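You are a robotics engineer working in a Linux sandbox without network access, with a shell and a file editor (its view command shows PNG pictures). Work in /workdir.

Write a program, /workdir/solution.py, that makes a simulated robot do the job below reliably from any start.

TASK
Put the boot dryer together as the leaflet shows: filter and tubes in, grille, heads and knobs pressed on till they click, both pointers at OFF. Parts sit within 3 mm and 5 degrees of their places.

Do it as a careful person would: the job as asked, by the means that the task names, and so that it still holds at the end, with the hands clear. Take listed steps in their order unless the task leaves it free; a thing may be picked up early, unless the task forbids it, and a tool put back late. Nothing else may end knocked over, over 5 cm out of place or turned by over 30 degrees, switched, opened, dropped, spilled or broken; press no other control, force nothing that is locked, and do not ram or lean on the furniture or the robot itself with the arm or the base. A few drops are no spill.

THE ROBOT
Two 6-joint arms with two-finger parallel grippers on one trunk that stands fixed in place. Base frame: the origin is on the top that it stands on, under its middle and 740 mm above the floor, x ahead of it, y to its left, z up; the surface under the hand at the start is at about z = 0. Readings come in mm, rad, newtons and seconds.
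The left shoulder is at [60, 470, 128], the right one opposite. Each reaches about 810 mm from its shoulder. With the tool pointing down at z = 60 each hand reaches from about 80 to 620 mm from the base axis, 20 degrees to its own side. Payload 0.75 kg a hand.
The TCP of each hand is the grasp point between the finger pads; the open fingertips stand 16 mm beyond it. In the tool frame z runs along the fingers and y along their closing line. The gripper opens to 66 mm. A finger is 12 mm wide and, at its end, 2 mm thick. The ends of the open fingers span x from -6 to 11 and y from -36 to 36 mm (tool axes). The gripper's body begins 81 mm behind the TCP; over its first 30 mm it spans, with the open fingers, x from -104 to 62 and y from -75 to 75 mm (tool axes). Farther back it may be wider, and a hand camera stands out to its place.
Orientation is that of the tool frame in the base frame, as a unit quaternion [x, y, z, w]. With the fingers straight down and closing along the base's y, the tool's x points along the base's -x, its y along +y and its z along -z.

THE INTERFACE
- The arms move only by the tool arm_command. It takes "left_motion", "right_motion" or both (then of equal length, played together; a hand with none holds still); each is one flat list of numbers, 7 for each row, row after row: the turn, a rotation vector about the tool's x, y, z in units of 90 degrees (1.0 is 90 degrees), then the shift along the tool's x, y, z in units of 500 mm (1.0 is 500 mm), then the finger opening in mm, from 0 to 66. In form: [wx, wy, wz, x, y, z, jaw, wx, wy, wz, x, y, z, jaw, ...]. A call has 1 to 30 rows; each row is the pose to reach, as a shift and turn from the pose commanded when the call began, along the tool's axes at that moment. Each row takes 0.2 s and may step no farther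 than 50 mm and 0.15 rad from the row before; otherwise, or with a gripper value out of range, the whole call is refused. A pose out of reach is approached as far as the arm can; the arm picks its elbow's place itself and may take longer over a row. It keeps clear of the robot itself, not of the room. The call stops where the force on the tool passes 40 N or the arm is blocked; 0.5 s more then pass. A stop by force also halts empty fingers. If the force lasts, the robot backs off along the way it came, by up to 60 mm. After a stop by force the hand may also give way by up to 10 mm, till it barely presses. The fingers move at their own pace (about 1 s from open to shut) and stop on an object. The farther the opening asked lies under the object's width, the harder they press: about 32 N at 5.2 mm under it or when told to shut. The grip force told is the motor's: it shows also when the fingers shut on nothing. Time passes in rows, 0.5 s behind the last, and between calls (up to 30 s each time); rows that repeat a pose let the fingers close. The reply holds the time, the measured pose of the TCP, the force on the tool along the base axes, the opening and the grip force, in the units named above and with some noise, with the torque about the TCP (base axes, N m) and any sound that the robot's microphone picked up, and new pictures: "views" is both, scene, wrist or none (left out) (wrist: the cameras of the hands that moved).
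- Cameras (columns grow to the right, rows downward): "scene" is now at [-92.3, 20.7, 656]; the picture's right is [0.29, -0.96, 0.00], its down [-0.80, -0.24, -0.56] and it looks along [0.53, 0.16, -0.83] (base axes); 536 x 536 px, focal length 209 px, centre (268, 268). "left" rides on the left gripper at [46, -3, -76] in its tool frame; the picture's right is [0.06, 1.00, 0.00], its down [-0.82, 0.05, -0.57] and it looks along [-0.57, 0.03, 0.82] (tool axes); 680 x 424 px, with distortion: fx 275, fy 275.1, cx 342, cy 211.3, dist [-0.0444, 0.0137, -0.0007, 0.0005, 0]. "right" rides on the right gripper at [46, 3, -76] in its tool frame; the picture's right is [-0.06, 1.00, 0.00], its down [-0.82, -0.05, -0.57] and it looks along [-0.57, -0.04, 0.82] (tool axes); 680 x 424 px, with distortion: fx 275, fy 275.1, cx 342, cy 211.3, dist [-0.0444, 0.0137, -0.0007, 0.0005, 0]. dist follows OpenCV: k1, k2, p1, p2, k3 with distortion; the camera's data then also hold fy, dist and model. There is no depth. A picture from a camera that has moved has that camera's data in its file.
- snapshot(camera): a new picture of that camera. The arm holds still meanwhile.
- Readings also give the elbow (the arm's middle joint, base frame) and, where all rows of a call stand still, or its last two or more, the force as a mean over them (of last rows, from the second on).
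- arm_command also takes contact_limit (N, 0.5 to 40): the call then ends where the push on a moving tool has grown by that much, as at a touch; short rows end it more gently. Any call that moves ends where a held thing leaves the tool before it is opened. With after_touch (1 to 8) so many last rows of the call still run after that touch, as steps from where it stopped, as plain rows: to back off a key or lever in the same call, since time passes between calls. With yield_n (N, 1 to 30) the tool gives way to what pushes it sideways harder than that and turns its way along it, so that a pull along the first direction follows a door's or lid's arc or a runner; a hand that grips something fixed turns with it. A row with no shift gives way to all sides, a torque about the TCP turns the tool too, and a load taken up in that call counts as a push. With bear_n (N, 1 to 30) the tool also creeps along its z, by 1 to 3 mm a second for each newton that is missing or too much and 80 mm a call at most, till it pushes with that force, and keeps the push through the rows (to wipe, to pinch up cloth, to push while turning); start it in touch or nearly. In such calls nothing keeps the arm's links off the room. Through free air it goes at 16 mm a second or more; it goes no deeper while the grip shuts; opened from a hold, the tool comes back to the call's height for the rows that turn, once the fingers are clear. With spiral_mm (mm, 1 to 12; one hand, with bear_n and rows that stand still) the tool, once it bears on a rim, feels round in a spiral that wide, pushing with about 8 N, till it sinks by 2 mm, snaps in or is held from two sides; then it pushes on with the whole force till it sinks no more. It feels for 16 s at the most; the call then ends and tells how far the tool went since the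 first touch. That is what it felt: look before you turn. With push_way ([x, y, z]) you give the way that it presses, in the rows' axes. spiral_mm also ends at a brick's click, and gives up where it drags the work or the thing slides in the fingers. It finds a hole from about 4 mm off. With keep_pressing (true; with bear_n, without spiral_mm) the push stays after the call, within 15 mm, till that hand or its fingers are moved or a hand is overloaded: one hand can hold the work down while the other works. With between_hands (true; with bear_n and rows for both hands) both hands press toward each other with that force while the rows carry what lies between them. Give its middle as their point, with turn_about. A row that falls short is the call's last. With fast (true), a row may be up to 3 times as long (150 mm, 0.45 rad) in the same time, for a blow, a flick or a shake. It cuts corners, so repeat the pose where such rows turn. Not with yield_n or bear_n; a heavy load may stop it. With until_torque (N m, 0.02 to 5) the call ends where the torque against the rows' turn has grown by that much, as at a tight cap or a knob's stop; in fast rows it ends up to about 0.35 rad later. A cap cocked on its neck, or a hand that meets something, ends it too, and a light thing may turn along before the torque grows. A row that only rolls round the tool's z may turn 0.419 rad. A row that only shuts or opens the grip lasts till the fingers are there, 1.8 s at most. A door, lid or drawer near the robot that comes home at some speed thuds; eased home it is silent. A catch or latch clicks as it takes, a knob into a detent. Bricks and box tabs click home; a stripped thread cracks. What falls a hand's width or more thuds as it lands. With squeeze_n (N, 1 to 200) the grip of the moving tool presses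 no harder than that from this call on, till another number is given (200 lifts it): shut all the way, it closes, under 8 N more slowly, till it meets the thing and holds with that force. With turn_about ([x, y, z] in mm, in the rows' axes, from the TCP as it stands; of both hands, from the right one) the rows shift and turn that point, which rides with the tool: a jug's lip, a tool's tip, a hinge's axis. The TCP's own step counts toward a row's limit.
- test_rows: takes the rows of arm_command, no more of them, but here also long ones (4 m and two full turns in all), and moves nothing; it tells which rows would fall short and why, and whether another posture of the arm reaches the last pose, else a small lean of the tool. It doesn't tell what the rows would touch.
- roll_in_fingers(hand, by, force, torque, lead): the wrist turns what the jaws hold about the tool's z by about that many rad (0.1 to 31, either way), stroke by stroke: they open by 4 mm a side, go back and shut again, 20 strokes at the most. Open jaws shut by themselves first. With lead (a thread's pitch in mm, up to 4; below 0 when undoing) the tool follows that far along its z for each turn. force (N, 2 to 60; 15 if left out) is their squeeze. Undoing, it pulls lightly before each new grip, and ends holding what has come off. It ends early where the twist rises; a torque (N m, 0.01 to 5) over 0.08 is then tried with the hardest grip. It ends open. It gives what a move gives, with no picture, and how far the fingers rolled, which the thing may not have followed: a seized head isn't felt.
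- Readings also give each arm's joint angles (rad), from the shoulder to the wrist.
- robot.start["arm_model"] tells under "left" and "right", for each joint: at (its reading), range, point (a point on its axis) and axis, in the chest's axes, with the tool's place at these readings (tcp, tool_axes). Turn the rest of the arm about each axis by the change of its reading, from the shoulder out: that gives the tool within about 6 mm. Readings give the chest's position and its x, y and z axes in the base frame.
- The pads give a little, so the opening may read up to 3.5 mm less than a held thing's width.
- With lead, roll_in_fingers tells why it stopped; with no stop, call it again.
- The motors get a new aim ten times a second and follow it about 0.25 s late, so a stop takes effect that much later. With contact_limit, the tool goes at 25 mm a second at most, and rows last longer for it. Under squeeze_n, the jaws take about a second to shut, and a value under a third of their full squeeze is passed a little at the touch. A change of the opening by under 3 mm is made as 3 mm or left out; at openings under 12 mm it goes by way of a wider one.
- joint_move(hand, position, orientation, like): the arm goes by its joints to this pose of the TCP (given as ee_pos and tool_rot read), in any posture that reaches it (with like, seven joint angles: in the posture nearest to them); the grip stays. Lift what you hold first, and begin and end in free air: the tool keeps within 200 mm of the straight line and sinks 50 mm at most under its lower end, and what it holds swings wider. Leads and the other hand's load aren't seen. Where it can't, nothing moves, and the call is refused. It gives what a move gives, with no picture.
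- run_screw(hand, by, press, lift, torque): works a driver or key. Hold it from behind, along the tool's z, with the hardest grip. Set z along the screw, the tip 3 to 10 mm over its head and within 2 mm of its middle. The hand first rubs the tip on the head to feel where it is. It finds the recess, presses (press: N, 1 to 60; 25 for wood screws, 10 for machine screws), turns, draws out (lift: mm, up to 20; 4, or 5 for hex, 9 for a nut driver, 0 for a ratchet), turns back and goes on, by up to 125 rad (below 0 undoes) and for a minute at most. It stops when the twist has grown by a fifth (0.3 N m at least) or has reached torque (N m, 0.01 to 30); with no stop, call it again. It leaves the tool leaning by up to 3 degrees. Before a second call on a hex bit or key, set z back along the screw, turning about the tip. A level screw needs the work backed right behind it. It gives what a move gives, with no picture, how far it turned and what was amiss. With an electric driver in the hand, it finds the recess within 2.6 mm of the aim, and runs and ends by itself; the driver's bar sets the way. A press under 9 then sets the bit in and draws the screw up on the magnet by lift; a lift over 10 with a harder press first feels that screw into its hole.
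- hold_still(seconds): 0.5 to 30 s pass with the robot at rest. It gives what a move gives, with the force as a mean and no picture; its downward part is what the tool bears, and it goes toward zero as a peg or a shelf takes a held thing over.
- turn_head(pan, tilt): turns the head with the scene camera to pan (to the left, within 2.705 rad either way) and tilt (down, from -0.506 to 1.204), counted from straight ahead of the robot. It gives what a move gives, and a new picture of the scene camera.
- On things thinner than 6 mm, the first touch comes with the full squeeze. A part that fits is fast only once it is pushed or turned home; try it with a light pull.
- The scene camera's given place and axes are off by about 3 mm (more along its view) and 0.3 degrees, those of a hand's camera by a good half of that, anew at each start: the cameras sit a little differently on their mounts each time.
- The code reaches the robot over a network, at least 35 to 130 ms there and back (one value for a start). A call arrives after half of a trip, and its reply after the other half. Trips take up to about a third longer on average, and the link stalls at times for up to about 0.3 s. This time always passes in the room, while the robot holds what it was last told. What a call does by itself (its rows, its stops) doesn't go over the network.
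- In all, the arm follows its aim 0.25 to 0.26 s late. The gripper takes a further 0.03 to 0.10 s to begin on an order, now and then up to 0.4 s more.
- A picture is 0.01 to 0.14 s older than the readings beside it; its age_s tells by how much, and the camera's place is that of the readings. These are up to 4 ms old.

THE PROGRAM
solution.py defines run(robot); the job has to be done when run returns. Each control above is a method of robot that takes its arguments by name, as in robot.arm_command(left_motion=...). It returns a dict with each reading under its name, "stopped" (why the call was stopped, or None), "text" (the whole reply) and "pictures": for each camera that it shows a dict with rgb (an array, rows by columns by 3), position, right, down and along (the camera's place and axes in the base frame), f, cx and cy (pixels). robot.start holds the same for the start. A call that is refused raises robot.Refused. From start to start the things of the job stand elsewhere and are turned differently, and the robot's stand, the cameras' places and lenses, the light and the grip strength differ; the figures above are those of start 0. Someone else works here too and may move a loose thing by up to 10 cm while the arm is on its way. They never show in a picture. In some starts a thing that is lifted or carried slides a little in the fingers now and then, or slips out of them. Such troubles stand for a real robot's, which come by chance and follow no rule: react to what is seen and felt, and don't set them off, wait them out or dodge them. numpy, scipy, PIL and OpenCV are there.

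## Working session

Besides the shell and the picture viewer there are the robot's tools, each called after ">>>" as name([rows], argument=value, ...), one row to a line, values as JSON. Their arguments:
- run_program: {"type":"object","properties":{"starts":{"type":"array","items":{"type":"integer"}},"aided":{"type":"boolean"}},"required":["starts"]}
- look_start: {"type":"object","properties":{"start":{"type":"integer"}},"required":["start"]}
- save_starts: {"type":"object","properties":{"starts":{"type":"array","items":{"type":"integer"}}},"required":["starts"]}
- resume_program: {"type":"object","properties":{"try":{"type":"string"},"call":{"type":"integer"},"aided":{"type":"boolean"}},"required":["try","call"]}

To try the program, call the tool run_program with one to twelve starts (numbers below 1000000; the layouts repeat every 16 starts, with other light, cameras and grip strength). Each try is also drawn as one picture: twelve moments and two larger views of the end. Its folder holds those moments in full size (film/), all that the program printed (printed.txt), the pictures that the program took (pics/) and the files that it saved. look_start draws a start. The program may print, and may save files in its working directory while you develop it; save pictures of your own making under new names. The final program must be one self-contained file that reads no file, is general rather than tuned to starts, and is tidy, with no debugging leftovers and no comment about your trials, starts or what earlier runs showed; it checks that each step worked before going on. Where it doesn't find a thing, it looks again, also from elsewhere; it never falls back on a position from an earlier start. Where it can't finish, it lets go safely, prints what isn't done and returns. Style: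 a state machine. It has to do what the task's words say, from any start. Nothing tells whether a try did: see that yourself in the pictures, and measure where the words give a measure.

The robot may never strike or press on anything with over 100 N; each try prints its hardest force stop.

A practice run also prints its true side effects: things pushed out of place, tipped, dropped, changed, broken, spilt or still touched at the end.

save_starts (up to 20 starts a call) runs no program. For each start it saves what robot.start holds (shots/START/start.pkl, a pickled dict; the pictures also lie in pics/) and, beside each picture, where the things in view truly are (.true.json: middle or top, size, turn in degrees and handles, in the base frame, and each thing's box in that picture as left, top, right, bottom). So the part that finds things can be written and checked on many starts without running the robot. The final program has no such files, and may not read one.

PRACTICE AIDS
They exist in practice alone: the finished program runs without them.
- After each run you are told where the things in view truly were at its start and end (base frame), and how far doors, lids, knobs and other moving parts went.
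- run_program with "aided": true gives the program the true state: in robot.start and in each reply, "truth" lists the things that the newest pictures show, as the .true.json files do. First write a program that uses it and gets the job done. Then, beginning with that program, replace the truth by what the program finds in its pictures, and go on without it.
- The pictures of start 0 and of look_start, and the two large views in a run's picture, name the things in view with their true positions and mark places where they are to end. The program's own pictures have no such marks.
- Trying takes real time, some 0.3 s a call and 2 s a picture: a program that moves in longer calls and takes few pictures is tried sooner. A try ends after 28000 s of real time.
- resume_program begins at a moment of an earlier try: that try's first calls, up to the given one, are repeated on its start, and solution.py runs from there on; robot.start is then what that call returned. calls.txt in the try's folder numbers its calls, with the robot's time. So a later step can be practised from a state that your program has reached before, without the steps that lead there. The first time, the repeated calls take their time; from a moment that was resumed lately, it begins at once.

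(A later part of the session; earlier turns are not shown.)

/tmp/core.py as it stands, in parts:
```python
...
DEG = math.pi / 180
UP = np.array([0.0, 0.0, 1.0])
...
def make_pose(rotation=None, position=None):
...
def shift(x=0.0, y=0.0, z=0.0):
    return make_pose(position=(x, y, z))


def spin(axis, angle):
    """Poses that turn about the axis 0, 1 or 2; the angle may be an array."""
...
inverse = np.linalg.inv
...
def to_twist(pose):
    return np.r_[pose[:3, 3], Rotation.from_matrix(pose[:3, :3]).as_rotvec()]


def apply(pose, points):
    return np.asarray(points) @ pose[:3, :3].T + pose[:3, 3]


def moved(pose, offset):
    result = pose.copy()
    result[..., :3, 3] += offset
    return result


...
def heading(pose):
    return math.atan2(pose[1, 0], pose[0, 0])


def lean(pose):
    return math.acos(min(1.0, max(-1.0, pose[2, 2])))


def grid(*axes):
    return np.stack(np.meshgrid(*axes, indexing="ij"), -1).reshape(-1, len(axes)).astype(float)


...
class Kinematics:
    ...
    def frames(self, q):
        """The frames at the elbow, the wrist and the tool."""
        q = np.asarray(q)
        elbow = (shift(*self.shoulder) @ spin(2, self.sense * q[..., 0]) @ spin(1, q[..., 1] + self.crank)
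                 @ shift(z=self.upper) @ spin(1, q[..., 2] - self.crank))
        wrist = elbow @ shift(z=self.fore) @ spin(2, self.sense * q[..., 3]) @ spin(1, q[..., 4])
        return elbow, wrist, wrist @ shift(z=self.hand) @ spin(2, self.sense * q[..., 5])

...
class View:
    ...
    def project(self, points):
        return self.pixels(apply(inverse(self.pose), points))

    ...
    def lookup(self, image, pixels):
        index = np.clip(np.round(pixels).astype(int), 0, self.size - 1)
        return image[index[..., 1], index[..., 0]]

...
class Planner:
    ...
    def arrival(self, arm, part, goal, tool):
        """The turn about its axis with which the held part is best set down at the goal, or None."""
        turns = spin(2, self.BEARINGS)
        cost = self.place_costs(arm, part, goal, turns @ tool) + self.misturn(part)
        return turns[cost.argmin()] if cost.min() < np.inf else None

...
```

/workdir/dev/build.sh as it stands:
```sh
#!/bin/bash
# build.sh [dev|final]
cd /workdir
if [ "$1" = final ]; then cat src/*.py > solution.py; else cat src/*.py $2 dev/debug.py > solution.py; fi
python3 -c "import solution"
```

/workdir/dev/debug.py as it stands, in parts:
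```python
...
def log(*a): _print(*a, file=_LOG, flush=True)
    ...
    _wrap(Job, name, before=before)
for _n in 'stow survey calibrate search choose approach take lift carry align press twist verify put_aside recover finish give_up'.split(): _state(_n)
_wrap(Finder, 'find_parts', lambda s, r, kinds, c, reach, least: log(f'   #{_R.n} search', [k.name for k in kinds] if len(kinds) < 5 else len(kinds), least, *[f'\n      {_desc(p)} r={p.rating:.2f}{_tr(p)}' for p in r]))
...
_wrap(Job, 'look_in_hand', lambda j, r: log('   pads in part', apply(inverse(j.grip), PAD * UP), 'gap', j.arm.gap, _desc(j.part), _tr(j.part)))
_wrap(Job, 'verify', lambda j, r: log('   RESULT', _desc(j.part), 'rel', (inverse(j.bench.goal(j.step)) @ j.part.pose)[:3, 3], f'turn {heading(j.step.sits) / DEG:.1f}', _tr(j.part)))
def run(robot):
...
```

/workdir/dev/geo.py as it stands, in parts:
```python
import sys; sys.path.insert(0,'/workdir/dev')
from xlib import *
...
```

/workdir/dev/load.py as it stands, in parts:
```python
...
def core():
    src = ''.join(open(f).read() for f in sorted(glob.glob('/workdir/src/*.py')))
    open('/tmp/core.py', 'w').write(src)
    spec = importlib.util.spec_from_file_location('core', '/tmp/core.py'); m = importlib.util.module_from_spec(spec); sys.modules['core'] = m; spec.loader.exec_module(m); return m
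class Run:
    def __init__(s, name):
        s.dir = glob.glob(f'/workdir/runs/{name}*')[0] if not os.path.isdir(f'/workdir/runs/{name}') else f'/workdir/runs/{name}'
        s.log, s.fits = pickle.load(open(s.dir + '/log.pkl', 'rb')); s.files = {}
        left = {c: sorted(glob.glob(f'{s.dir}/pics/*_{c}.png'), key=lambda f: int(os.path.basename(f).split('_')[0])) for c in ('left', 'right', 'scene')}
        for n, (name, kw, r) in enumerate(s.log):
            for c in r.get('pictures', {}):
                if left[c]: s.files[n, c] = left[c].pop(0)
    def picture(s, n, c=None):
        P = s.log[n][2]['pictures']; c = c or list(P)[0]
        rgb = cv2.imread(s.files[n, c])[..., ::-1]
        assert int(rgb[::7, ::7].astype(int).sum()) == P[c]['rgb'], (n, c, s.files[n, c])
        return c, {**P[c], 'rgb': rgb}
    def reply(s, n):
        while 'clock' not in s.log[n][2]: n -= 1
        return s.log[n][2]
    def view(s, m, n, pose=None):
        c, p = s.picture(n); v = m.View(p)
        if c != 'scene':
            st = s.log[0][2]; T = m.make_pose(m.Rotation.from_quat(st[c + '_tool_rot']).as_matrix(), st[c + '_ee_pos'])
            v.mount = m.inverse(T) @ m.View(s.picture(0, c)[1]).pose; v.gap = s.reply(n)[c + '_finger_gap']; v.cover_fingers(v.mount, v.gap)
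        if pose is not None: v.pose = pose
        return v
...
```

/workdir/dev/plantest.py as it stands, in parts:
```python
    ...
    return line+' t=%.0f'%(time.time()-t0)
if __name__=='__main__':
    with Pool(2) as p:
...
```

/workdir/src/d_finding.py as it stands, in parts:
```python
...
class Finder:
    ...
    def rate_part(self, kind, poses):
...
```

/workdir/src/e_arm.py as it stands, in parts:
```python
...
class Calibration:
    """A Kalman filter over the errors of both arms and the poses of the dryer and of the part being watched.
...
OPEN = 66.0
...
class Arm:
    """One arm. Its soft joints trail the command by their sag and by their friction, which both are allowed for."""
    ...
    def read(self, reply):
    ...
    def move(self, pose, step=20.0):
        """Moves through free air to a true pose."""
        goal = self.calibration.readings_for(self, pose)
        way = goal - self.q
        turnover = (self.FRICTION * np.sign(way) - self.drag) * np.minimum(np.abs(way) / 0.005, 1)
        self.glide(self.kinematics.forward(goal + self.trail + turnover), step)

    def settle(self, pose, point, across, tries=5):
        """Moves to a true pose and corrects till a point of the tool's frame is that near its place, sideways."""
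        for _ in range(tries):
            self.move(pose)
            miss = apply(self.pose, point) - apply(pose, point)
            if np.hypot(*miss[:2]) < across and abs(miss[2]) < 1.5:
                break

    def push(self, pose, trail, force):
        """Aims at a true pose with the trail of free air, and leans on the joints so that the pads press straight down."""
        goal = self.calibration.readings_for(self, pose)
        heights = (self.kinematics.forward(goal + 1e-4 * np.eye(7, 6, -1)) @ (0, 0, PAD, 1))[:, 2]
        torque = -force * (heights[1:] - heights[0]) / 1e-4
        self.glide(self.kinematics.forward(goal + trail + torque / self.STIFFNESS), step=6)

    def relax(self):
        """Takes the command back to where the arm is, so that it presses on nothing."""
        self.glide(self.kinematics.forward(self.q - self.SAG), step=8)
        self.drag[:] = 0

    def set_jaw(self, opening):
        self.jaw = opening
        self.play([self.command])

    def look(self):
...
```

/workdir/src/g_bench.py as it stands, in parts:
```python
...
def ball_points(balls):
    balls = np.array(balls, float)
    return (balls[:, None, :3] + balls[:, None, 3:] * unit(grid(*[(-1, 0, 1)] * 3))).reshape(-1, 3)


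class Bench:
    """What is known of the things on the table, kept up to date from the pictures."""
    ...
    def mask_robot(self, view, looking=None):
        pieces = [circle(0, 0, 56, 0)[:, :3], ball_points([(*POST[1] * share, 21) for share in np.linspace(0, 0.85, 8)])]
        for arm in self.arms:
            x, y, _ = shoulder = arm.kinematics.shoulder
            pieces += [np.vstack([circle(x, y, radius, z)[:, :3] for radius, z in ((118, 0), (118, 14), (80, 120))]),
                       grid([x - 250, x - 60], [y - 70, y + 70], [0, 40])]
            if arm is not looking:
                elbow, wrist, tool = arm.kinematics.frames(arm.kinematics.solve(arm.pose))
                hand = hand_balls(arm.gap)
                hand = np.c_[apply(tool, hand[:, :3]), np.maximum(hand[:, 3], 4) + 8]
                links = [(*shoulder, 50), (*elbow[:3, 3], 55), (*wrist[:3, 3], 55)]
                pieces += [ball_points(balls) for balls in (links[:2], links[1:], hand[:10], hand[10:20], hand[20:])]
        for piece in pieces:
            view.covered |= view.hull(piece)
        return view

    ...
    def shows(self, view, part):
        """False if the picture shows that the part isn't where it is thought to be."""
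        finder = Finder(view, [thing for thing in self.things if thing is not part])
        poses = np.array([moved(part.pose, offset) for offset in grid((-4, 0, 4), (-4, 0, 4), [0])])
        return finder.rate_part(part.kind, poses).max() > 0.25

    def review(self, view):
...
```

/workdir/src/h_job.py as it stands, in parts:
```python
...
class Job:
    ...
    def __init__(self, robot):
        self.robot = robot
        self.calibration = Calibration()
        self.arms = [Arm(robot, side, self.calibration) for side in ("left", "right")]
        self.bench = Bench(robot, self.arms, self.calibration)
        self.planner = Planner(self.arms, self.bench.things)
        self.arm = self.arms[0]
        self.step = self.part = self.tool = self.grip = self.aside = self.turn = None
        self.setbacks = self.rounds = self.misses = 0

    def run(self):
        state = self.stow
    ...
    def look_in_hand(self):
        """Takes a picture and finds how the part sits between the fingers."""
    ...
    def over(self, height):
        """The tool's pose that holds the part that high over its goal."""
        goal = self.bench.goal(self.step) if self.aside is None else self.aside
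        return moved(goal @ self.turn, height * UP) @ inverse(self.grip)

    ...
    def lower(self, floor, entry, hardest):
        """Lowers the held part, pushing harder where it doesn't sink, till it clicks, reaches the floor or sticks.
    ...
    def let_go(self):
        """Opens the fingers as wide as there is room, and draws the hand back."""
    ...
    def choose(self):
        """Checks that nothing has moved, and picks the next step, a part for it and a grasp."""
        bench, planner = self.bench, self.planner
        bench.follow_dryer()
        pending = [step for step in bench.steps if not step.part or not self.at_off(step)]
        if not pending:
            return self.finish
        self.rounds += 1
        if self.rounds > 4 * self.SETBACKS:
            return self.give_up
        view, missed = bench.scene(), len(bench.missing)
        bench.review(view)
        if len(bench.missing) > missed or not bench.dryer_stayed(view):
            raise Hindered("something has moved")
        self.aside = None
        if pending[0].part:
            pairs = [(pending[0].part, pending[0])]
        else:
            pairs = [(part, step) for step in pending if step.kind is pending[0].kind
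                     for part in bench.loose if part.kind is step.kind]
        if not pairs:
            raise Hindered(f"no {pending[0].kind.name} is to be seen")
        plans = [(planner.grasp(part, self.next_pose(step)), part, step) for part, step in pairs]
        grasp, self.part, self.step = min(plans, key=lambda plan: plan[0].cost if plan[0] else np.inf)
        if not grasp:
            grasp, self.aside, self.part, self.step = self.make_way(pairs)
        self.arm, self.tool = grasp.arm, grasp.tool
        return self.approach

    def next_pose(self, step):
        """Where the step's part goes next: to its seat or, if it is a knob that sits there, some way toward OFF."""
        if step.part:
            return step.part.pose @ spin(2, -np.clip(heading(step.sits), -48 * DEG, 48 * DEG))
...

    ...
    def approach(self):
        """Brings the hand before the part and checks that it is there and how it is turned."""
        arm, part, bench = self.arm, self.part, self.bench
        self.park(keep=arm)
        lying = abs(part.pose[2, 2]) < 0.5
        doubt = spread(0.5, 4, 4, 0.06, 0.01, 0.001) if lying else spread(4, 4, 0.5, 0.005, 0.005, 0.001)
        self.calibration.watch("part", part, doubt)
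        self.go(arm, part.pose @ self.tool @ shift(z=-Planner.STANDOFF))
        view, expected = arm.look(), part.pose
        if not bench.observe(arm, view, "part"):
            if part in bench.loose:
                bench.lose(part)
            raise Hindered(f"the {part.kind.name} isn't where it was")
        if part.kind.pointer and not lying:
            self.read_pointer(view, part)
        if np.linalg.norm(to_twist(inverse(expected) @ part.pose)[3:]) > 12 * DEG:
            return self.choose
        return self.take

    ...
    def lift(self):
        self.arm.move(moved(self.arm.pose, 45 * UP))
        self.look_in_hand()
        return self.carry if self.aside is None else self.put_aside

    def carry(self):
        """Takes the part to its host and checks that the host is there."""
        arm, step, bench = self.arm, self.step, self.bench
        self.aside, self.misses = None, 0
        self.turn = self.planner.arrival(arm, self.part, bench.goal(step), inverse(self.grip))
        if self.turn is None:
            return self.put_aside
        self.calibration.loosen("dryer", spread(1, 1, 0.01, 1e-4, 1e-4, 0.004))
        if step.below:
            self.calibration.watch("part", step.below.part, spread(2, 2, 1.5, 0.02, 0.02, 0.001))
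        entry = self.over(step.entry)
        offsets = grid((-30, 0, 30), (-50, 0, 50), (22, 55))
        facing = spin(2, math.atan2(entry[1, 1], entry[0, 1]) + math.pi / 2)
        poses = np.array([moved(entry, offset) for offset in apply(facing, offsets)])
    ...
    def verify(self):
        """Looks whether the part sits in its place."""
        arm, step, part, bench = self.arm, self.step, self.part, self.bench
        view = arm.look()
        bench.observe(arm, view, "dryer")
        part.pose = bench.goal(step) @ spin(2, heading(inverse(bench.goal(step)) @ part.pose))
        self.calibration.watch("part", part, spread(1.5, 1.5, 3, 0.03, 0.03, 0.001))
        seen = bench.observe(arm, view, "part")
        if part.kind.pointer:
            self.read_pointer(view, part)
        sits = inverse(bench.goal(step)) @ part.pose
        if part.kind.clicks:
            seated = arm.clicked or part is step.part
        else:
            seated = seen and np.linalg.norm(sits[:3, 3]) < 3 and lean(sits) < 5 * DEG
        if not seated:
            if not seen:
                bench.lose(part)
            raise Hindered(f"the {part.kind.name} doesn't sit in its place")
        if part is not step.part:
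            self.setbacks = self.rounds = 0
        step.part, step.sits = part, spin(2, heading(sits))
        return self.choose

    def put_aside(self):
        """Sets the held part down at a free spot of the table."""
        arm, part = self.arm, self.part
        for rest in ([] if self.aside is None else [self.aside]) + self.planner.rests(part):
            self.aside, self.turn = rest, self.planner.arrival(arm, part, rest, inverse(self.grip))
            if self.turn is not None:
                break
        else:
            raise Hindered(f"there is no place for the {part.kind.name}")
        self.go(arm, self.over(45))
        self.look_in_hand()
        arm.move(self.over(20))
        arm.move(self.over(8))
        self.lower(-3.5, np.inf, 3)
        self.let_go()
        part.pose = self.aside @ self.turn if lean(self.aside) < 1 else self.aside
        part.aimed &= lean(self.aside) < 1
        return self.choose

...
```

```bash
cd /workdir && cat dev/e4.py | head -150; ls runs/007*; cat runs/007*/printed.txt | head -60
```

```text
import copy
KINDS = {k.name: k for k in (FILTER, GRILLE, HEAT_KNOB, TIMER_KNOB, GLOVE_TUBE, BOOT_TUBE, GLOVE_HEAD, BOOT_HEAD, HOUSING, LEAFLET)}
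def tr(name, near):
    c = [o for o in _R.truth if o['name'] == name]
    if not c: return None
    o = min(c, key=lambda o: np.linalg.norm(np.array(o['centre']) - near)); return (o['centre'], o['yaw'], o['tilt'], o['foot_top_z'])
class Ex:
    def __init__(s, robot):
        s.robot = robot; s.cal = Calibration(); s.arms = [Arm(robot, h, s.cal) for h in ('left', 'right')]
        s.things = [Thing(KINDS[o['name']], shift(*o['centre'][:2], o['foot_top_z'][0]) @ spin(2, o['yaw'] * DEG)) for o in robot.start['truth'] if o['name'] in KINDS]
        for t in s.things:
            if t.kind is LEAFLET: t.pose = t.pose @ shift(y=-96.5)
        s.dryer = s.things[0]; s.cal.watch('dryer', s.dryer, spread(1, 1, .1, .001, .001, .006)); s.plan = Planner(s.arms, s.things); s.held = None; s.done = []
    def see(s, arm, slot, view):
        view.blockers = s.things; view.pose = arm.pose @ arm.mount
        if s.held: s.held.pose = arm.pose @ s.inhand
        J, C = s.cal.expectation(arm, slot); f = fit_thing(view, s.cal.watched[slot], C)
        if f and f.matched > .45: s.cal.update(J, C, f); return True
    def see_held(s, arm, view, cov):
        view.blockers = []; view.pose = arm.pose @ arm.mount; s.held.pose = arm.pose @ s.inhand
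        f = fit_thing(view, s.held, carried_over(cov, inverse(s.inhand) @ shift(z=PAD)))
        if f and f.matched > .4: s.inhand = s.inhand @ from_twist(f.twist); s.held.pose = arm.pose @ s.inhand
        if s.held.kind.pointer:
            a = pointer_angle(view, s.held); s.inhand = s.inhand @ spin(2, a - math.pi / 2); s.held.pose = arm.pose @ s.inhand; print('  pointer', a / DEG - 90)
        pad = apply(inverse(s.inhand), (0, 0, PAD)); print('  inhand: pad in part', pad, 'axis in tool', s.inhand[:3, 2] * 57.3, 'gap', arm.gap)
    def go(s, arm, pose, gap=OPEN):
        load = part_balls(s.held.kind, s.inhand) if s.held else None
        r = s.plan.route(arm, pose, gap, load, without=(s.held,))
        assert r is not None, 'no route'
        arm.travel(r)
    def park(s, arm): s.go(arm, arm.kinematics.forward(arm.rest))
    def report(s, arm, pose, tag=''): print('  ', tag, 'miss', arm.pose[:3, 3] - pose[:3, 3], np.degrees(to_twist(arm.pose @ inverse(pose))[3:]), 'F', arm.force, 'gap', arm.gap)
    def viewpoint(s, arm, thing, poses, gap, penalty):
        poses = np.array(poses); load = part_balls(s.held.kind, s.inhand) if s.held else None
        cost = s.plan.rate(arm, poses[:, None], gap, load=load, without=(s.held,)) + penalty
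        view = copy.copy(arm.view); view.covered = np.zeros_like(view.covered); view.cover_fingers(arm.mount, arm.gap); view.blockers = s.things
        for i in np.flatnonzero(cost < np.inf):
            view.pose = poses[i] @ arm.mount
            if s.held: s.held.pose = poses[i] @ s.inhand
            cost[i] += 600 / (len(Outline(view, thing, thing.pose).pixels) + 10)
        return poses[cost.argmin()]
    def calibrate(s, arm):
        c = s.dryer.pose[:3, 3]; d = c - arm.kinematics.shoulder; b0 = math.atan2(d[1], d[0])
        for db, tilt in ((0, 15), (-35, 10), (35, 10)):
            P = [shift(c[0], c[1], z) @ spin(2, b0) @ shift(-back, side) @ spin(2, db * DEG) @ spin(1, math.pi - tilt * DEG) for z in (190, 240) for back in (50, 100, 150) for side in (-40, 0, 40)]
            s.go(arm, s.viewpoint(arm, s.dryer, P, OPEN, 0)); s.see(arm, 'dryer', arm.look())
    def pick(s, part, goal, turned):
        g = s.plan.grasp(part, goal, turned); assert g, 'no grasp'
        for it in range(2):
            arm = g.arm; print('grasp', part.kind.name, arm.side, '%.2f' % g.cost, 'tilt', 180 - lean(g.tool) / DEG, 'z', g.tool[2, 3])
            for o in s.arms:
                if o is not arm and np.abs(o.q - o.rest).max() > .2: s.park(o)
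            s.cal.watch('part', part, spread(3, 3, .1, .002, .002, .001))
            s.go(arm, part.pose @ g.tool @ shift(z=-70)); v = arm.look(); s.see(arm, 'part', v)
            if not part.kind.pointer or part.aimed: break
            v.pose = arm.pose @ arm.mount; a = pointer_angle(v, part); part.pose = part.pose @ spin(2, a - math.pi / 2); part.aimed = True
            print('  pointer', heading(part.pose) / DEG, tr(part.kind.name, part.pose[:3, 3]))
            g = s.plan.grasp(part, goal, turned)
        G = part.pose @ g.tool
        arm.move(G @ shift(z=-30)); s.report(arm, G @ shift(z=-30), 'pre')
        s.see(arm, 'part', arm.look()); G = part.pose @ g.tool
        arm.move(G @ shift(z=-5)); s.report(arm, G, 'down')
        for _ in range(2): arm.move(G); s.report(arm, G, 'settle')
        arm.set_jaw(0); s.report(arm, G, 'closed'); print('  ', tr(part.kind.name, part.pose[:3, 3]))
        s.held = part; T = inverse(arm.pose) @ part.pose
        T = from_twist([0, 0, 0, *np.cross(T[:3, 2], unit(T[:3, 2] * (1, 0, 1)))]) @ T; T[1, 3] = 0; s.inhand = T
        arm.move(moved(arm.pose, (0, 0, 45)))
        s.see_held(arm, arm.look(), spread(1.5, 1.2, 1.5, .02, .04, .02)); print('  ', s.held.pose[:3, 3], lean(s.held.pose) / DEG, tr(part.kind.name, part.pose[:3, 3]))
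        return arm
    def align(s, arm, seat, slot, turned, lift):
        part = s.held; host = s.cal.watched[slot]
        goal = s.plan.arrival(arm, part, host.pose @ seat, inverse(s.inhand), turned); assert goal is not None, 'no arrival'
        seat = inverse(host.pose) @ goal
        at = lambda h: host.pose @ seat @ shift(z=h) @ inverse(s.inhand)
        offs = [(x, y, z) for x in (-30, 0, 30) for y in (-50, 0, 50) for z in (20, 55)]
        H = at(lift); F = spin(2, heading(H @ spin(2, math.pi / 2)) + math.pi / 2)
        P = [moved(H, apply(F, o)) for o in offs]
        s.go(arm, s.viewpoint(arm, host, P, arm.gap, np.linalg.norm(offs, axis=1) / 40), arm.gap)
        v = arm.look(); s.see_held(arm, v, spread(1, .7, 1, .01, .03, .01)); s.see(arm, slot, v)
        arm.move(at(lift + 20)); s.report(arm, at(lift + 20), 'over')
        arm.move(at(lift + 10)); s.report(arm, at(lift + 10), 'over')
        v = arm.look(); s.see_held(arm, v, spread(.5, .3, .5, .005, .01, .005)); s.see(arm, slot, v)
        for h in (5, 3, 2): arm.move(at(lift + h)); s.report(arm, at(lift + h), 'near')
        s.state(arm, host.pose @ seat)
        return seat
    def state(s, arm, goal):
        P = inverse(goal) @ arm.pose @ s.inhand; print('   part rel goal', P[:3, 3], np.degrees(to_twist(P)[3:]), 'F', arm.force, 'gap', arm.gap, tr(s.held.kind.name, goal[:3, 3]))
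    def job(s, kind, seat, lift, host=None):
        slot = 'part' if host else 'dryer'; hostt = host or s.dryer; turned = kind.pointer
        parts = [t for t in s.things if t.kind is kind and t not in s.done]; goal = hostt.pose @ seat
        part = min(parts, key=lambda p: (lambda g: g.cost if g else 99)(s.plan.grasp(p, goal, False)))
        arm = s.pick(part, goal, turned)
        if host: s.cal.watch('part', host, spread(1.5, 1.5, 1.5, .02, .02, .001))
        seat = s.align(arm, seat, slot, turned, lift); goal = hostt.pose @ seat
        way = [float(v) for v in arm.command[:3, :3].T @ -UP]
        if kind is FILTER: arm.move(goal @ shift(z=5) @ inverse(s.inhand), step=3)
        else:
            arm.play([arm.command] * 3, bear_n=20, spiral_mm=4, push_way=way); s.state(arm, goal)
            print('   cmd-reading', arm.command[:3, 3] - arm.reading[:3, 3])
            arm.play([arm.command] * 2); s.state(arm, goal)
        s.state(arm, goal); v = arm.look(); s.see_held(arm, v, spread(3, .5, 3, .005, .04, .005)); s.state(arm, goal)
        arm.set_jaw(opening_for(kind)); s.state(arm, goal)
        part.pose = goal; s.held = None; s.done.append(part)
        arm.command = arm.kinematics.forward(arm.q - arm.LAG)
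        arm.move(arm.pose @ shift(z=-60)); arm.set_jaw(OPEN)
        s.cal.watch('part', part, spread(1.5, 1.5, 4, .03, .03, .001)); v = arm.look(); s.see(arm, 'dryer', v); s.see(arm, 'part', v)
        P = inverse(goal) @ part.pose; print('RESULT', kind.name, P[:3, 3], np.degrees(to_twist(P)[3:]), tr(kind.name, goal[:3, 3]), 'goal', goal[:3, 3])
        return part
def run(robot):
    x = Ex(robot); L, R = x.arms
    x.park(L); x.calibrate(R); x.park(R); x.calibrate(L)
    x.job(FILTER, shift(0, -38, 66), 12)
    x.job(GRILLE, shift(0, -38, 66), 22)
    x.job(HEAT_KNOB, shift(-68, -48, 67), 15)
    x.job(TIMER_KNOB, shift(68, -48, 67), 15)
    a = [x.job(GLOVE_TUBE, shift(s * 124, 3, 68), 20) for s in (1, -1)]
    b = [x.job(BOOT_TUBE, shift(s * 60, 43, 68), 20) for s in (1, -1)]
    for t in a: x.job(GLOVE_HEAD, shift(z=94.5), 15.5, t)
    for t in b: x.job(BOOT_HEAD, shift(z=149), 16, t)
calls.txt
film
film.png
fit
log.pkl
pics
printed.txt
solution.py
   #3 fit dryer base: m=0.96 n=505 s=0.65 d=[-9.17 -5.27  2.52] [-0.39  1.21  1.55] sd=[0.42 0.41 0.4  0.23 0.15]
   #5 fit dryer base: m=0.98 n=372 s=0.64 d=[ 0.88 -0.24 -0.76] [-0.01 -0.12  0.07] sd=[0.3  0.42 0.36 0.2  0.15]
   #7 fit dryer base: m=0.97 n=480 s=0.63 d=[-1.65  0.47  1.06] [ 0.07  0.22 -0.08] sd=[0.36 0.3  0.33 0.19 0.11]
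   #10 fit dryer base: m=0.99 n=487 s=0.73 d=[-11.75  11.9   -2.68] [0.71 1.37 2.3 ] sd=[0.3  0.42 0.34 0.22 0.15]
   #12 fit dryer base: m=0.95 n=482 s=0.68 d=[ 0.75 -0.2   0.51] [0.   0.15 0.04] sd=[0.27 0.3  0.28 0.19 0.13]
   #14 fit dryer base: m=0.98 n=443 s=0.69 d=[0.68 1.19 0.08] [0.24 0.03 0.09] sd=[0.13 0.31 0.19 0.21 0.13]
grasp air filter left 7.37 tilt 20.0 z 26.79730350915689
   #16 fit air filter: m=0.81 n=175 s=0.47 d=[-0.82 -1.15 -0.67] [-0.17  0.15  0.03] sd=[0.31 0.19 0.4  0.34 0.31]
   pre miss [ 1.2  -1.22  4.75] [-0.88 -0.81  0.07] F [ 0.4 -0.5  1.5] gap 66.0
   #18 fit air filter: m=0.85 n=170 s=0.48 d=[-0.12  0.14  0.02] [-0.1   0.21  0.04] sd=[0.23 0.15 0.26 0.26 0.25]
   down miss [ 0.73 -1.4   5.09] [-0.06 -0.05 -0.04] F [-0.5 -0.7  0.7] gap 66.0
   settle miss [-0.12  0.5   0.32] [0.05 0.15 0.04] F [-0.2 -0.3  2.5] gap 66.0
   settle miss [-0.52  0.8  -0.57] [0.14 0.22 0.06] F [-0.6  0.2  1.7] gap 66.0
   closed miss [-0.02  0.84 -0.79] [ 0.13 -0.12  0.17] F [ 0.2 -0.3  6.4] gap 40.0
   ([241.0, 314.0, 11.0], -125.0, 0, [0.0, 22.0])
   #24 fit air filter: m=0.89 n=98 s=0.42 d=[-2.44 -0.17  0.12] [-0.22  0.87  0.01] sd=[0.25 0.17 0.22 0.36 0.29]
  inhand: pad in part [ 1.39 -0.25 18.4 ] axis in tool [-18.9    0.15 -54.09] gap 40.0
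   [238.09 319.86  38.3 ] 1.7393103184347838 ([238.0, 318.0, 50.0], -125.0, 1, [38.0, 61.0])
   #27 fit air filter: m=0.88 n=98 s=0.40 d=[-0.07 -0.02 -0.04] [-0.14  0.06 -0.  ] sd=[0.23 0.16 0.21 0.33 0.28]
  inhand: pad in part [ 1.43 -0.27 18.45] axis in tool [-18.79   0.05 -54.13] gap 40.0
   #27 fit dryer base: m=0.98 n=198 s=0.64 d=[-0.36  0.42  0.66] [-0.02  0.06  0.13] sd=[0.12 0.28 0.15 0.17 0.1 ]
   over miss [-0.88  1.73 -4.49] [ 0.44  0.09 -0.12] F [-2.7  2.1 -1.2] gap 40.0
   over miss [ 0.53 -0.45  3.09] [-0.16  0.19  0.04] F [-1.4  0.8  1.4] gap 40.0
   #30 fit air filter: m=0.97 n=97 s=0.42 d=[ 0.02  0.01 -0.01] [-0.02 -0.06 -0.  ] sd=[0.2  0.14 0.19 0.23 0.24]
  inhand: pad in part [ 1.43 -0.29 18.46] axis in tool [-18.84   0.   -54.12] gap 40.0
   #30 fit dryer base: m=0.97 n=203 s=0.61 d=[ 0.3  -0.04 -0.02] [-0.04  0.01 -0.03] sd=[0.09 0.23 0.11 0.14 0.07]
   near miss [ 1.39 -1.89  2.3 ] [-0.28 -0.02  0.1 ] F [-0.4 -0.4  2.2] gap 40.0
   near miss [ 0.53  0.36 -0.91] [-0.06 -0.11  0.17] F [ 1.2 -1.7  1.7] gap 40.0
   near miss [0.74 0.26 0.01] [-0.16 -0.07  0.16] F [ 0.6 -0.9  1.8] gap 40.0
   part rel goal [-0.08 -0.81 14.02] [-0.01  0.18  0.16] F [ 0.6 -0.9  1.8] gap 40.0 ([367.0, 101.0, 92.0], 109.0, 1, [81.0, 104.0])
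   part rel goal [-0.48  0.06  6.07] [-0.05  0.23 -0.3 ] F [ 0.9 -0.4  1.5] gap 40.0 ([367.0, 100.0, 84.0], 109.0, 1, [73.0, 95.0])
   #35 fit air filter: m=0.76 n=97 s=0.38 d=[0.9  0.47 0.61] [ 0.29 -0.69 -0.  ] sd=[0.45 0.26 0.34 0.27 0.39]
  inhand: pad in part [ 0.75 -0.67 17.84] axis in tool [-19.54  -0.01 -53.87] gap 40.0
   part rel goal [0.1  0.08 6.27] [ 0.23 -0.53 -0.38] F [ 0.9 -0.4  1.5] gap 40.0 ([367.0, 100.0, 84.0], 109.0, 1, [73.0, 95.0])
   part rel goal [0.96 0.48 4.85] [ 0.21 -0.71 -0.13] F [ 0.7 -0.8  1.1] gap 54.4 ([368.0, 99.0, 77.0], 108.0, 0, [66.0, 88.0])
   #39 fit dryer base: m=0.97 n=350 s=0.69 d=[-0.05 -0.24  0.02] [-0.06 -0.02 -0.02] sd=[0.07 0.2  0.09 0.12 0.06]
   #39 fit air filter: m=0.93 n=134 s=0.52 d=[-0.64 -1.18 -0.51] [-0.04  0.14  0.01] sd=[0.52 0.33 0.53 0.57 0.55]
RESULT air filter [-0.46 -0.85 -0.5 ] [-0.04  0.14 -0.  ] ([368.0, 99.0, 77.0], 108.0, 0, [66.0, 88.0]) goal [365.4   98.75  66.01]
grasp filter grille left 5.51 tilt 20.0 z 25.79730350915689
   #41 fit filter grille: m=0.99 n=115 s=0.59 d=[ 2.23 -0.03 -0.02] [ 0.04 -0.04 -0.01] sd=[0.12 0.18 0.29 0.2  0.22]
   pre miss [ 0.29  1.12 -0.85] [ 0.14 -0.23  0.01] F [-0.7  0.4  1.9] gap 66.0
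   #43 fit filter grille: m=0.98 n=114 s=0.54 d=[-0.21  0.18  0.36] [ 0.01 -0.05 -0.  ] sd=[0.1  0.14 0.19 0.16 0.19]
   down miss [-3.47  5.64  0.9 ] [ 1.08  0.17 -0.2 ] F [-1.   4.1  0.9] gap 66.0
   settle miss [-2.45 -0.96  0.88] [-0.21  0.25 -0.25] F [-1.   2.9  1.4] gap 66.0
   settle miss [ 0.6  -2.    0.56] [-0.52 -0.22 -0.09] F [-1.1  3.2  1.6] gap 66.0
   closed miss [ 1.01 -2.    0.56] [-0.53 -0.21  0.01] F [-1.1  2.9  0.1] gap 56.8
   ([221.0, 23.0, 14.0], -174.0, 0, [0.0, 27.0])
   #49 fit filter grille: m=1.00 n=76 s=0.63 d=[ 1.01  0.   -0.06] [ 0.02 -0.16  0.03] sd=[0.09 0.12 0.13 0.17 0.27]
  inhand: pad in part [-1.67  2.2  18.93] axis in tool [-20.16   0.16 -53.64] gap 56.8
   [217.87  25.46  32.24] 1.480003627087434 ([220.0, 25.0, 46.0], -174.0, 1, [31.0, 60.0])
   #51 fit filter grille: m=0.97 n=76 s=0.58 d=[0.02 0.   0.02] [ 0.02 -0.01  0.  ] sd=[0.09 0.12 0.14 0.17 0.25]
  inhand: pad in part [-1.68  2.21 18.91] axis in tool [-20.14   0.18 -53.64] gap 56.8
   #51 fit dryer base: m=0.96 n=237 s=0.69 d=[-0.18  0.08 -0.05] [ 0.03  0.   -0.04] sd=[0.08 0.26 0.13 0.15 0.1 ]
   over miss [-3.17  2.94  6.1 ] [-0.95 -0.6  -0.14] F [-2.4  2.8 -1. ] gap 56.8
   over miss [-0.73  0.28 -0.67] [0.31 0.43 0.16] F [-2.1  3.3 -0.3] gap 56.8
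   #54 fit filter grille: m=0.95 n=76 s=0.54 d=[-0.    0.    0.02] [ 0.02  0.01 -0.  ] sd=[0.09 0.13 0.13 0.16 0.2 ]
  inhand: pad in part [-1.68  2.21 18.89] axis in tool [-20.12   0.18 -53.65] gap 56.8
   #54 fit dryer base: m=0.92 n=171 s=0.60 d=[ 0.15  0.09 -0.06] [-0.    0.01  0.09] sd=[0.09 0.23 0.12 0.15 0.07]
   near miss [ 1.98 -1.68  3.81] [-0.22 -0.29 -0.08] F [-1.5  1.7  1. ] gap 56.8
   near miss [ 1.55 -0.71  0.92] [-0.37 -0.35  0.06] F [ 0.6 -1.1  1.4] gap 56.8
```

```bash
cd /workdir && grep -n "RESULT\|push\|!!\|APPROACH" runs/011_start12/trace.txt | cut -c1-200 | head -70; grep -n "RESULT" runs/011_start3/trace.txt | cut -c1-200; sed -n 36,50p runs/011_start3/calls.txt | cut -c1-200
```

```text
30:#20 t=47.0 cpu=12 APPROACH left air filter@[238.9 318.9  11. ] lean 0 yaw 0.0 tilt 20 aside=False
49:   #40 push 0 h=13.0 off [ 0.3 -0.8] F [ 0.7 -0.3  2.2] gap 39.6
50:   #41 push 0 h=12.4 off [-0.1 -0.6] F [ 0.4 -0.8  2.5] gap 39.6
51:   #42 push 4 h=10.3 off [-0.6  0.3] F [-0.7  0.7  1.1] gap 39.6
52:   #43 push 1 h=8.8 off [-0.1 -0.1] F [ 2.5 -2.2  3.5] gap 39.6
53:   #44 push 0 h=8.6 off [-0.1 -0.4] F [0.1 0.2 2.5] gap 39.6
54:   #45 push 4 h=8.3 off [-0.  -0.6] F [ 2.6 -2.3  4.8] gap 39.6
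55:   #46 push 7 h=8.2 off [ 0.1 -0.4] F [ 3.1 -2.4  7.6] gap 39.6
62:   #53 push 0 h=10.8 off [ 0.2 -0.8] F [0.4 0.3 1.9] gap 39.6
63:   #54 push 0 h=7.9 off [ 0.5 -0.7] F [-0.2 -0.6  1.1] gap 39.6
64:   #55 push 0 h=6.5 off [ 0.8 -1.1] F [-0.4 -0.2  3.4] gap 39.6
65:   #56 push 0 h=6.3 off [ 0.9 -1.1] F [-0.4 -0.5  3.8] gap 39.6
66:   #57 push 4 h=4.9 off [ 0.5 -0.7] F [-0.8  0.4  9. ] gap 39.6
70:!! verify: the air filter doesn't sit in its place
77:#69 t=106.7 cpu=16 APPROACH left air filter@[363.8 101.1  81.6] lean 0 yaw -131.3 tilt 20 aside=False
96:   #88 push 0 h=10.8 off [-1.2 -0.6] F [ 0.5 -1.1  1.7] gap 39.6
97:   #89 push 0 h=9.1 off [-0.5 -1.3] F [ 0.6 -0.9  2.7] gap 39.6
98:   #90 push 0 h=7.1 off [ 0.4 -1.3] F [ 1.5 -0.6  3.1] gap 39.6
99:   #91 push 0 h=5.7 off [ 0.2 -1.3] F [ 0.6 -1.   2.9] gap 39.6
100:   #92 push 0 h=5.5 off [ 0.2 -1.3] F [ 0.6 -1.1  2.5] gap 39.6
104:!! verify: the air filter doesn't sit in its place
111:#104 t=145.7 cpu=18 APPROACH left air filter@[363.4 101.3  82. ] lean 1 yaw -131.2 tilt 20 aside=False
130:   #124 push 0 h=9.8 off [ 0.1 -0.2] F [ 0.6 -0.2  1.8] gap 39.6
131:   #125 push 0 h=7.0 off [ 0.5 -0.4] F [-0.2  0.4  2.1] gap 39.6
132:   #126 push 0 h=6.1 off [ 0.5 -0.8] F [ 0.1 -1.1  2.9] gap 39.6
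133:   #127 push 0 h=5.8 off [ 0.5 -0.7] F [ 0.4 -0.3  2.3] gap 39.6
137:!! verify: the air filter doesn't sit in its place
144:#139 t=185.8 cpu=21 APPROACH left air filter@[363.2 101.2  81.4] lean 1 yaw -131.3 tilt 20 aside=False
163:   #159 push 0 h=10.9 off [-0.3  0.1] F [ 0.5 -0.3  1.8] gap 39.6
164:   #160 push 0 h=7.5 off [ 0.7 -0.6] F [ 2.7 -1.3  2. ] gap 39.6
165:   #161 push 0 h=5.5 off [ 0.5 -0.7] F [ 1.5 -1.8  2.7] gap 39.6
169:!! verify: the air filter doesn't sit in its place
176:#173 t=224.8 cpu=24 APPROACH left air filter@[363.1 101.2  82.2] lean 1 yaw -131.4 tilt 20 aside=False
195:   #194 push 0 h=11.0 off [-0.9  0.7] F [-0.4  0.4  2. ] gap 40.0
196:   #195 push 0 h=8.4 off [ 0.3 -0. ] F [0.5 0.1 2.6] gap 40.0
197:   #196 push 0 h=5.6 off [ 0.2 -0.7] F [ 0.3 -1.3  2.6] gap 40.0
201:!! verify: the air filter doesn't sit in its place
208:#208 t=264.5 cpu=27 APPROACH left air filter@[363.1 101.2  82.2] lean 1 yaw -131.4 tilt 20 aside=False
227:   #228 push 0 h=10.6 off [0.9 0.3] F [ 0.  -0.2  2.6] gap 39.6
228:   #229 push 0 h=8.3 off [ 0.7 -0.3] F [ 0.2 -1.2  2.3] gap 39.6
229:   #230 push 0 h=5.9 off [ 0.5 -0.4] F [ 0.8 -0.9  3.8] gap 39.6
230:   #231 push 0 h=5.3 off [ 0.4 -0.7] F [ 1.5 -2.4  3.4] gap 39.6
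231:   #232 push 4 h=3.7 off [ 0.4 -0.6] F [ 2.5 -3.4  3.8] gap 39.6
235:!! verify: the air filter doesn't sit in its place
242:#244 t=305.6 cpu=30 APPROACH left air filter@[362.8 101.3  80.4] lean 0 yaw -131.3 tilt 20 aside=False
261:   #267 push 0 h=15.5 off [ 1.8 -2.4] F [ 0.2 -0.3  1.8] gap 40.0
262:   #268 push 4 h=14.5 off [ 0.7 -1.8] F [0.6 0.2 0.8] gap 40.0
263:   #269 push 2 h=14.2 off [ 0.6 -1.6] F [-0.2  0.7  1.4] gap 40.0
264:   #270 push 6 h=9.5 off [-1.3 -0.7] F [0.7 0.1 2.3] gap 40.0
265:   #271 push 1 h=9.0 off [-0.2 -1.1] F [-0.7  1.   1.3] gap 40.0
266:   #272 push 5 h=6.3 off [ 0.1 -1.1] F [ 1.1 -1.5  3.7] gap 40.0
267:   #273 push 2 h=5.1 off [ 0.5 -1.7] F [ 1.3 -1.2  3. ] gap 40.0
268:   #274 push 1 h=5.0 off [ 0.6 -1.8] F [-0.4  0.4  1.3] gap 40.0
269:   #275 push 4 h=4.2 off [ 0.5 -1.9] F [0.  0.4 2.6] gap 40.0
273:!! verify: the air filter doesn't sit in its place
280:#287 t=353.2 cpu=33 APPROACH left air filter@[362.6 100.6  80.6] lean 0 yaw -131.1 tilt 20 aside=False
299:   #307 push 0 h=10.5 off [0.  0.8] F [ 0.6 -0.3  1.1] gap 40.0
300:   #308 push 0 h=7.5 off [ 0.5 -0.4] F [ 1.5 -1.9  1.6] gap 40.0
301:   #309 push 0 h=5.0 off [ 0.5 -0.5] F [ 0.4 -0.8  3.2] gap 40.0
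302:   #310 push 0 h=4.8 off [ 0.5 -0.5] F [ 0.4 -0.6  3.3] gap 40.0
303:   #311 push 4 h=2.8 off [ 0.4 -0.3] F [ 1.9 -2.9  5.8] gap 40.0
307:   RESULT air filter@[363.3 101.5  79.7] lean 0 yaw -119.3 rel [-0.1  0.8  2.8] turn -24.1  truth [367.0, 100.0, 81.0] yaw 115.0 tilt 0
310:#317 t=385.1 cpu=35 APPROACH left filter grille@[217.8  26.8  13.5] lean 0 yaw 0.0 tilt 20 aside=False
329:   #336 push 0 h=20.3 off [0.1 0.1] F [1.4 0.  1.6] gap 56.0
330:   #337 push 0 h=15.8 off [ 0.6 -0. ] F [ 0.9 -0.6  1.5] gap 56.0
331:   #338 push 0 h=11.1 off [-0.   0.5] F [ 0.7 -0.2  1.2] gap 56.0
332:   #339 push 0 h=7.8 off [ 0.3 -0.1] F [0.5 0.  2.1] gap 56.0
333:   #340 push 0 h=4.8 off [0.2 0.3] F [ 0.3 -0.4  0.6] gap 56.0
334:   #341 push 0 h=1.5 off [ 0.2 -0.4] F [-1.6 -0.5  4.9] gap 56.0
335:   #342 push 0 h=1.3 off [ 0.3 -0.4] F [-3.3  3.5 14.1] gap 56.0
36 66.5 s arm_command
37 67.6 s arm_command
38 68.5 s arm_command
39 69.5 s arm_command
40 70.4 s arm_command
41 71.4 s arm_command
42 72.3 s arm_command
43 74.3 s arm_command
44 76.3 s arm_command
45 77.0 s arm_command
46 77.1 s snapshot
47 78.4 s arm_command
48 79.1 s arm_command
49 80.5 s arm_command
50 81.8 s arm_command
```

```bash
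cd /workdir && cat > dev/masktest.py <<'EOF'
import sys; sys.path.insert(0,'/workdir/dev')
from load import *
m = core()
class FakeRobot:
    pass
def arms_at(R, n):
    r = FakeRobot(); st = dict(R.log[0][2]); st['pictures'] = {c: R.picture(0, c)[1] for c in ('left','right','scene')}; r.start = st
    cal = m.Calibration(); arms = [m.Arm(r, s, cal) for s in ('left','right')]
    for a in arms: a.read(R.reply(n))
    return r, arms, cal
if __name__ == '__main__':
    R = Run(sys.argv[1]); out = []
    for n in map(int, sys.argv[2:]):
        r, arms, cal = arms_at(R, n)
        b = m.Bench(r, arms, cal); v = b.mask_robot(R.view(m, n))
        img = cv2.resize(np.ascontiguousarray(R.picture(n)[1]['rgb'][..., ::-1]), None, fx=2, fy=2, interpolation=cv2.INTER_CUBIC)
        cs, _ = cv2.findContours(cv2.resize(v.covered, None, fx=2, fy=2, interpolation=cv2.INTER_NEAREST), cv2.RETR_LIST, cv2.CHAIN_APPROX_NONE)
        cv2.drawContours(img, cs, -1, (0,0,255), 1)
        for a in arms:
            e, w, t = a.kinematics.frames(a.q)
            P = v.project(np.array([a.kinematics.shoulder, e[:3,3], w[:3,3], t[:3,3]])) * 2
            cv2.polylines(img, [P.astype(np.int32)], False, (0,255,0), 1)
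        out.append(img[150:850, 100:900])
    cv2.imwrite('/tmp/mask.png', np.hstack(out))
EOF
python3 dev/masktest.py 011_start12 356 399
```

```text
(no output)
```

View /tmp/mask.png

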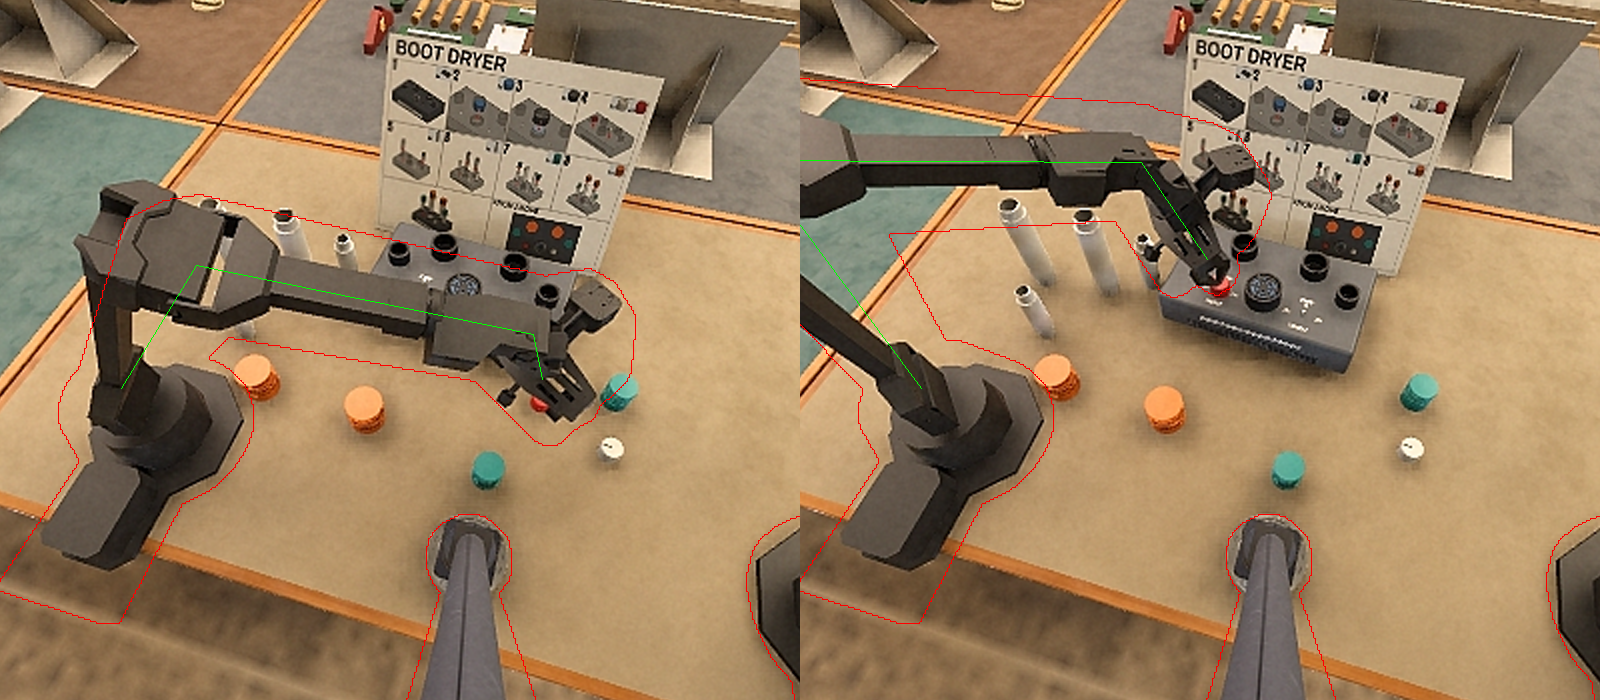

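```bash
cd /workdir && python3 - <<'EOF'
import re
def sub(f, a, b, n=1):
    s = open(f).read(); assert s.count(a) >= 1, (f, a); open(f, 'w').write(s.replace(a, b) if n == 0 else s.replace(a, b, n))
g='src/g_bench.py'; h='src/h_job.py'
sub(g, '''        poses = np.array([moved(part.pose, offset) for offset in grid((-4, 0, 4), (-4, 0, 4), [0])])
        return finder.rate_part(part.kind, poses).max() > 0.25
''', '''        pixels = view.project(apply(part.pose, grid((-8, 8), (-8, 8), np.linspace(0, part.kind.height, 5))))
        if (view.shows(pixels) & (view.lookup(finder.taken, pixels) == 0)).mean() < 0.6:
            return True
        poses = np.array([moved(part.pose, offset) for offset in grid((-4, 0, 4), (-4, 0, 4), [0])])
        return finder.rate_part(part.kind, poses).max() > 0.25
''')
sub(g, '''                links = [(*shoulder, 50), (*elbow[:3, 3], 55), (*wrist[:3, 3], 55)]
                pieces += [ball_points(balls) for balls in (links[:2], links[1:], hand[:10], hand[10:20], hand[20:])]
''', '''                upper, fore = [(*shoulder, 50), (*elbow[:3, 3], 90)], [(*elbow[:3, 3], 55), (*wrist[:3, 3], 55)]
                pieces += [ball_points(balls) for balls in (upper, fore, hand[:10], hand[10:20], hand[20:])]
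''')
sub(h, '''        view, expected = arm.look(), part.pose
''', '''        view, expected, aimed = arm.look(), part.pose, part.aimed
''')
sub(h, '''        if np.linalg.norm(to_twist(inverse(expected) @ part.pose)[3:]) > 12 * DEG:
''', '''        if part.aimed > aimed or np.linalg.norm(to_twist(inverse(expected) @ part.pose)[3:]) > 12 * DEG:
''')
sub(h, '''        self.look_in_hand()
        goal = self.next_pose(self.step)
        turn = self.planner.arrival(arm, knob, goal, inverse(self.grip))
        angle, pose = heading(inverse(knob.pose) @ goal @ (np.eye(4) if turn is None else turn)), arm.pose
        axis = shift(*knob.pose[:3, 3])
        for share in np.linspace(0, 1, 2 + int(abs(angle) / (5 * DEG)))[1:]:
            arm.push(axis @ spin(2, share * angle) @ inverse(axis) @ pose, -arm.SAG, 0.0)
        self.let_go()
''', '''        self.look_in_hand()
        goal = self.next_pose(self.step)
        turn = self.planner.arrival(arm, knob, goal, inverse(self.grip))
        goal = goal if turn is None else goal @ turn
        axis, pose = shift(*knob.pose[:3, 3]), arm.pose
        for _ in range(3):
            angle = heading(inverse(knob.pose) @ goal)
            if abs(angle) < 0.8 * DEG:
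                break
            count = math.ceil(abs(angle) / (5 * DEG))
            for _ in range(count):
                pose = axis @ spin(2, angle / count) @ inverse(axis) @ pose
                arm.push(pose, -arm.SAG, 0.0)
            self.look_in_hand()
        self.let_go()
''')
sub(h, '''        if part.kind.clicks:
            seated = arm.clicked or part is step.part
        else:
            seated = seen and np.linalg.norm(sits[:3, 3]) < 3 and lean(sits) < 5 * DEG
        if not seated:
''', '''        centred = seen and np.hypot(*sits[:2, 3]) < 3 and lean(sits) < 5 * DEG
        if part.kind.clicks:
            seated = arm.clicked or part is step.part
        else:
            seated = centred and sits[2, 3] < (2.5 if self.tamped or part.kind.bore else 1.0)
        if centred and not seated and not self.tamped and sits[2, 3] < step.entry - 2:
            return self.tamp
        self.tamped = False
        if not seated:
''')
sub(h, '''    def put_aside(self):
''', '''    def tamp(self):
        """Pushes a part that stands proud of its seat home, with the fingertips on its top."""
        arm, part = self.arm, self.part
        self.tamped, rotation = True, arm.pose[:3, :3]
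        corner = min((rotation @ (x, 0, 16) for x in (-6, 11)), key=lambda corner: corner[2])
        goal = self.bench.goal(self.step)
        self.turn, self.grip = np.eye(4), inverse(make_pose(rotation, apply(goal, part.kind.height * UP) - corner)) @ goal
        proud = part.pose[2, 3] - goal[2, 3]
        arm.set_jaw(2 * part.kind.bore)
        arm.move(self.over(proud + 15))
        arm.settle(self.over(proud + 4), self.grip[:3, 3], 1.5, tries=2)
        self.lower(-3.5, np.inf, self.HARDEST_PUSH if part.kind.clicks else 17)
        arm.relax()
        arm.move(moved(arm.pose, 12 * UP) @ shift(z=-25))
        arm.set_jaw(OPEN)
        return self.verify

    def put_aside(self):
''')
sub(h, '''        self.setbacks = self.rounds = self.misses = 0
''', '''        self.setbacks = self.rounds = self.misses = 0
        self.tamped = False
''')
sub(h, '''        self.aside = None
        if pending[0].part:''', '''        self.aside, self.tamped = None, False
        if pending[0].part:''')
sub(h, '''        self.tamped = False
        if not seated:
''', '''        if not seated:
''')
sub('dev/debug.py', "twist verify put_aside", "twist verify tamp put_aside")
sub('dev/debug.py', '''f'turn {heading(j.step.sits) / DEG:.1f}', _tr''', '''r.__name__, f'turn {heading(inverse(j.bench.goal(j.step)) @ j.part.pose) / DEG:.1f}', _tr''')
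EOF
dev/build.sh dev && echo ok
```

```text
ok
```

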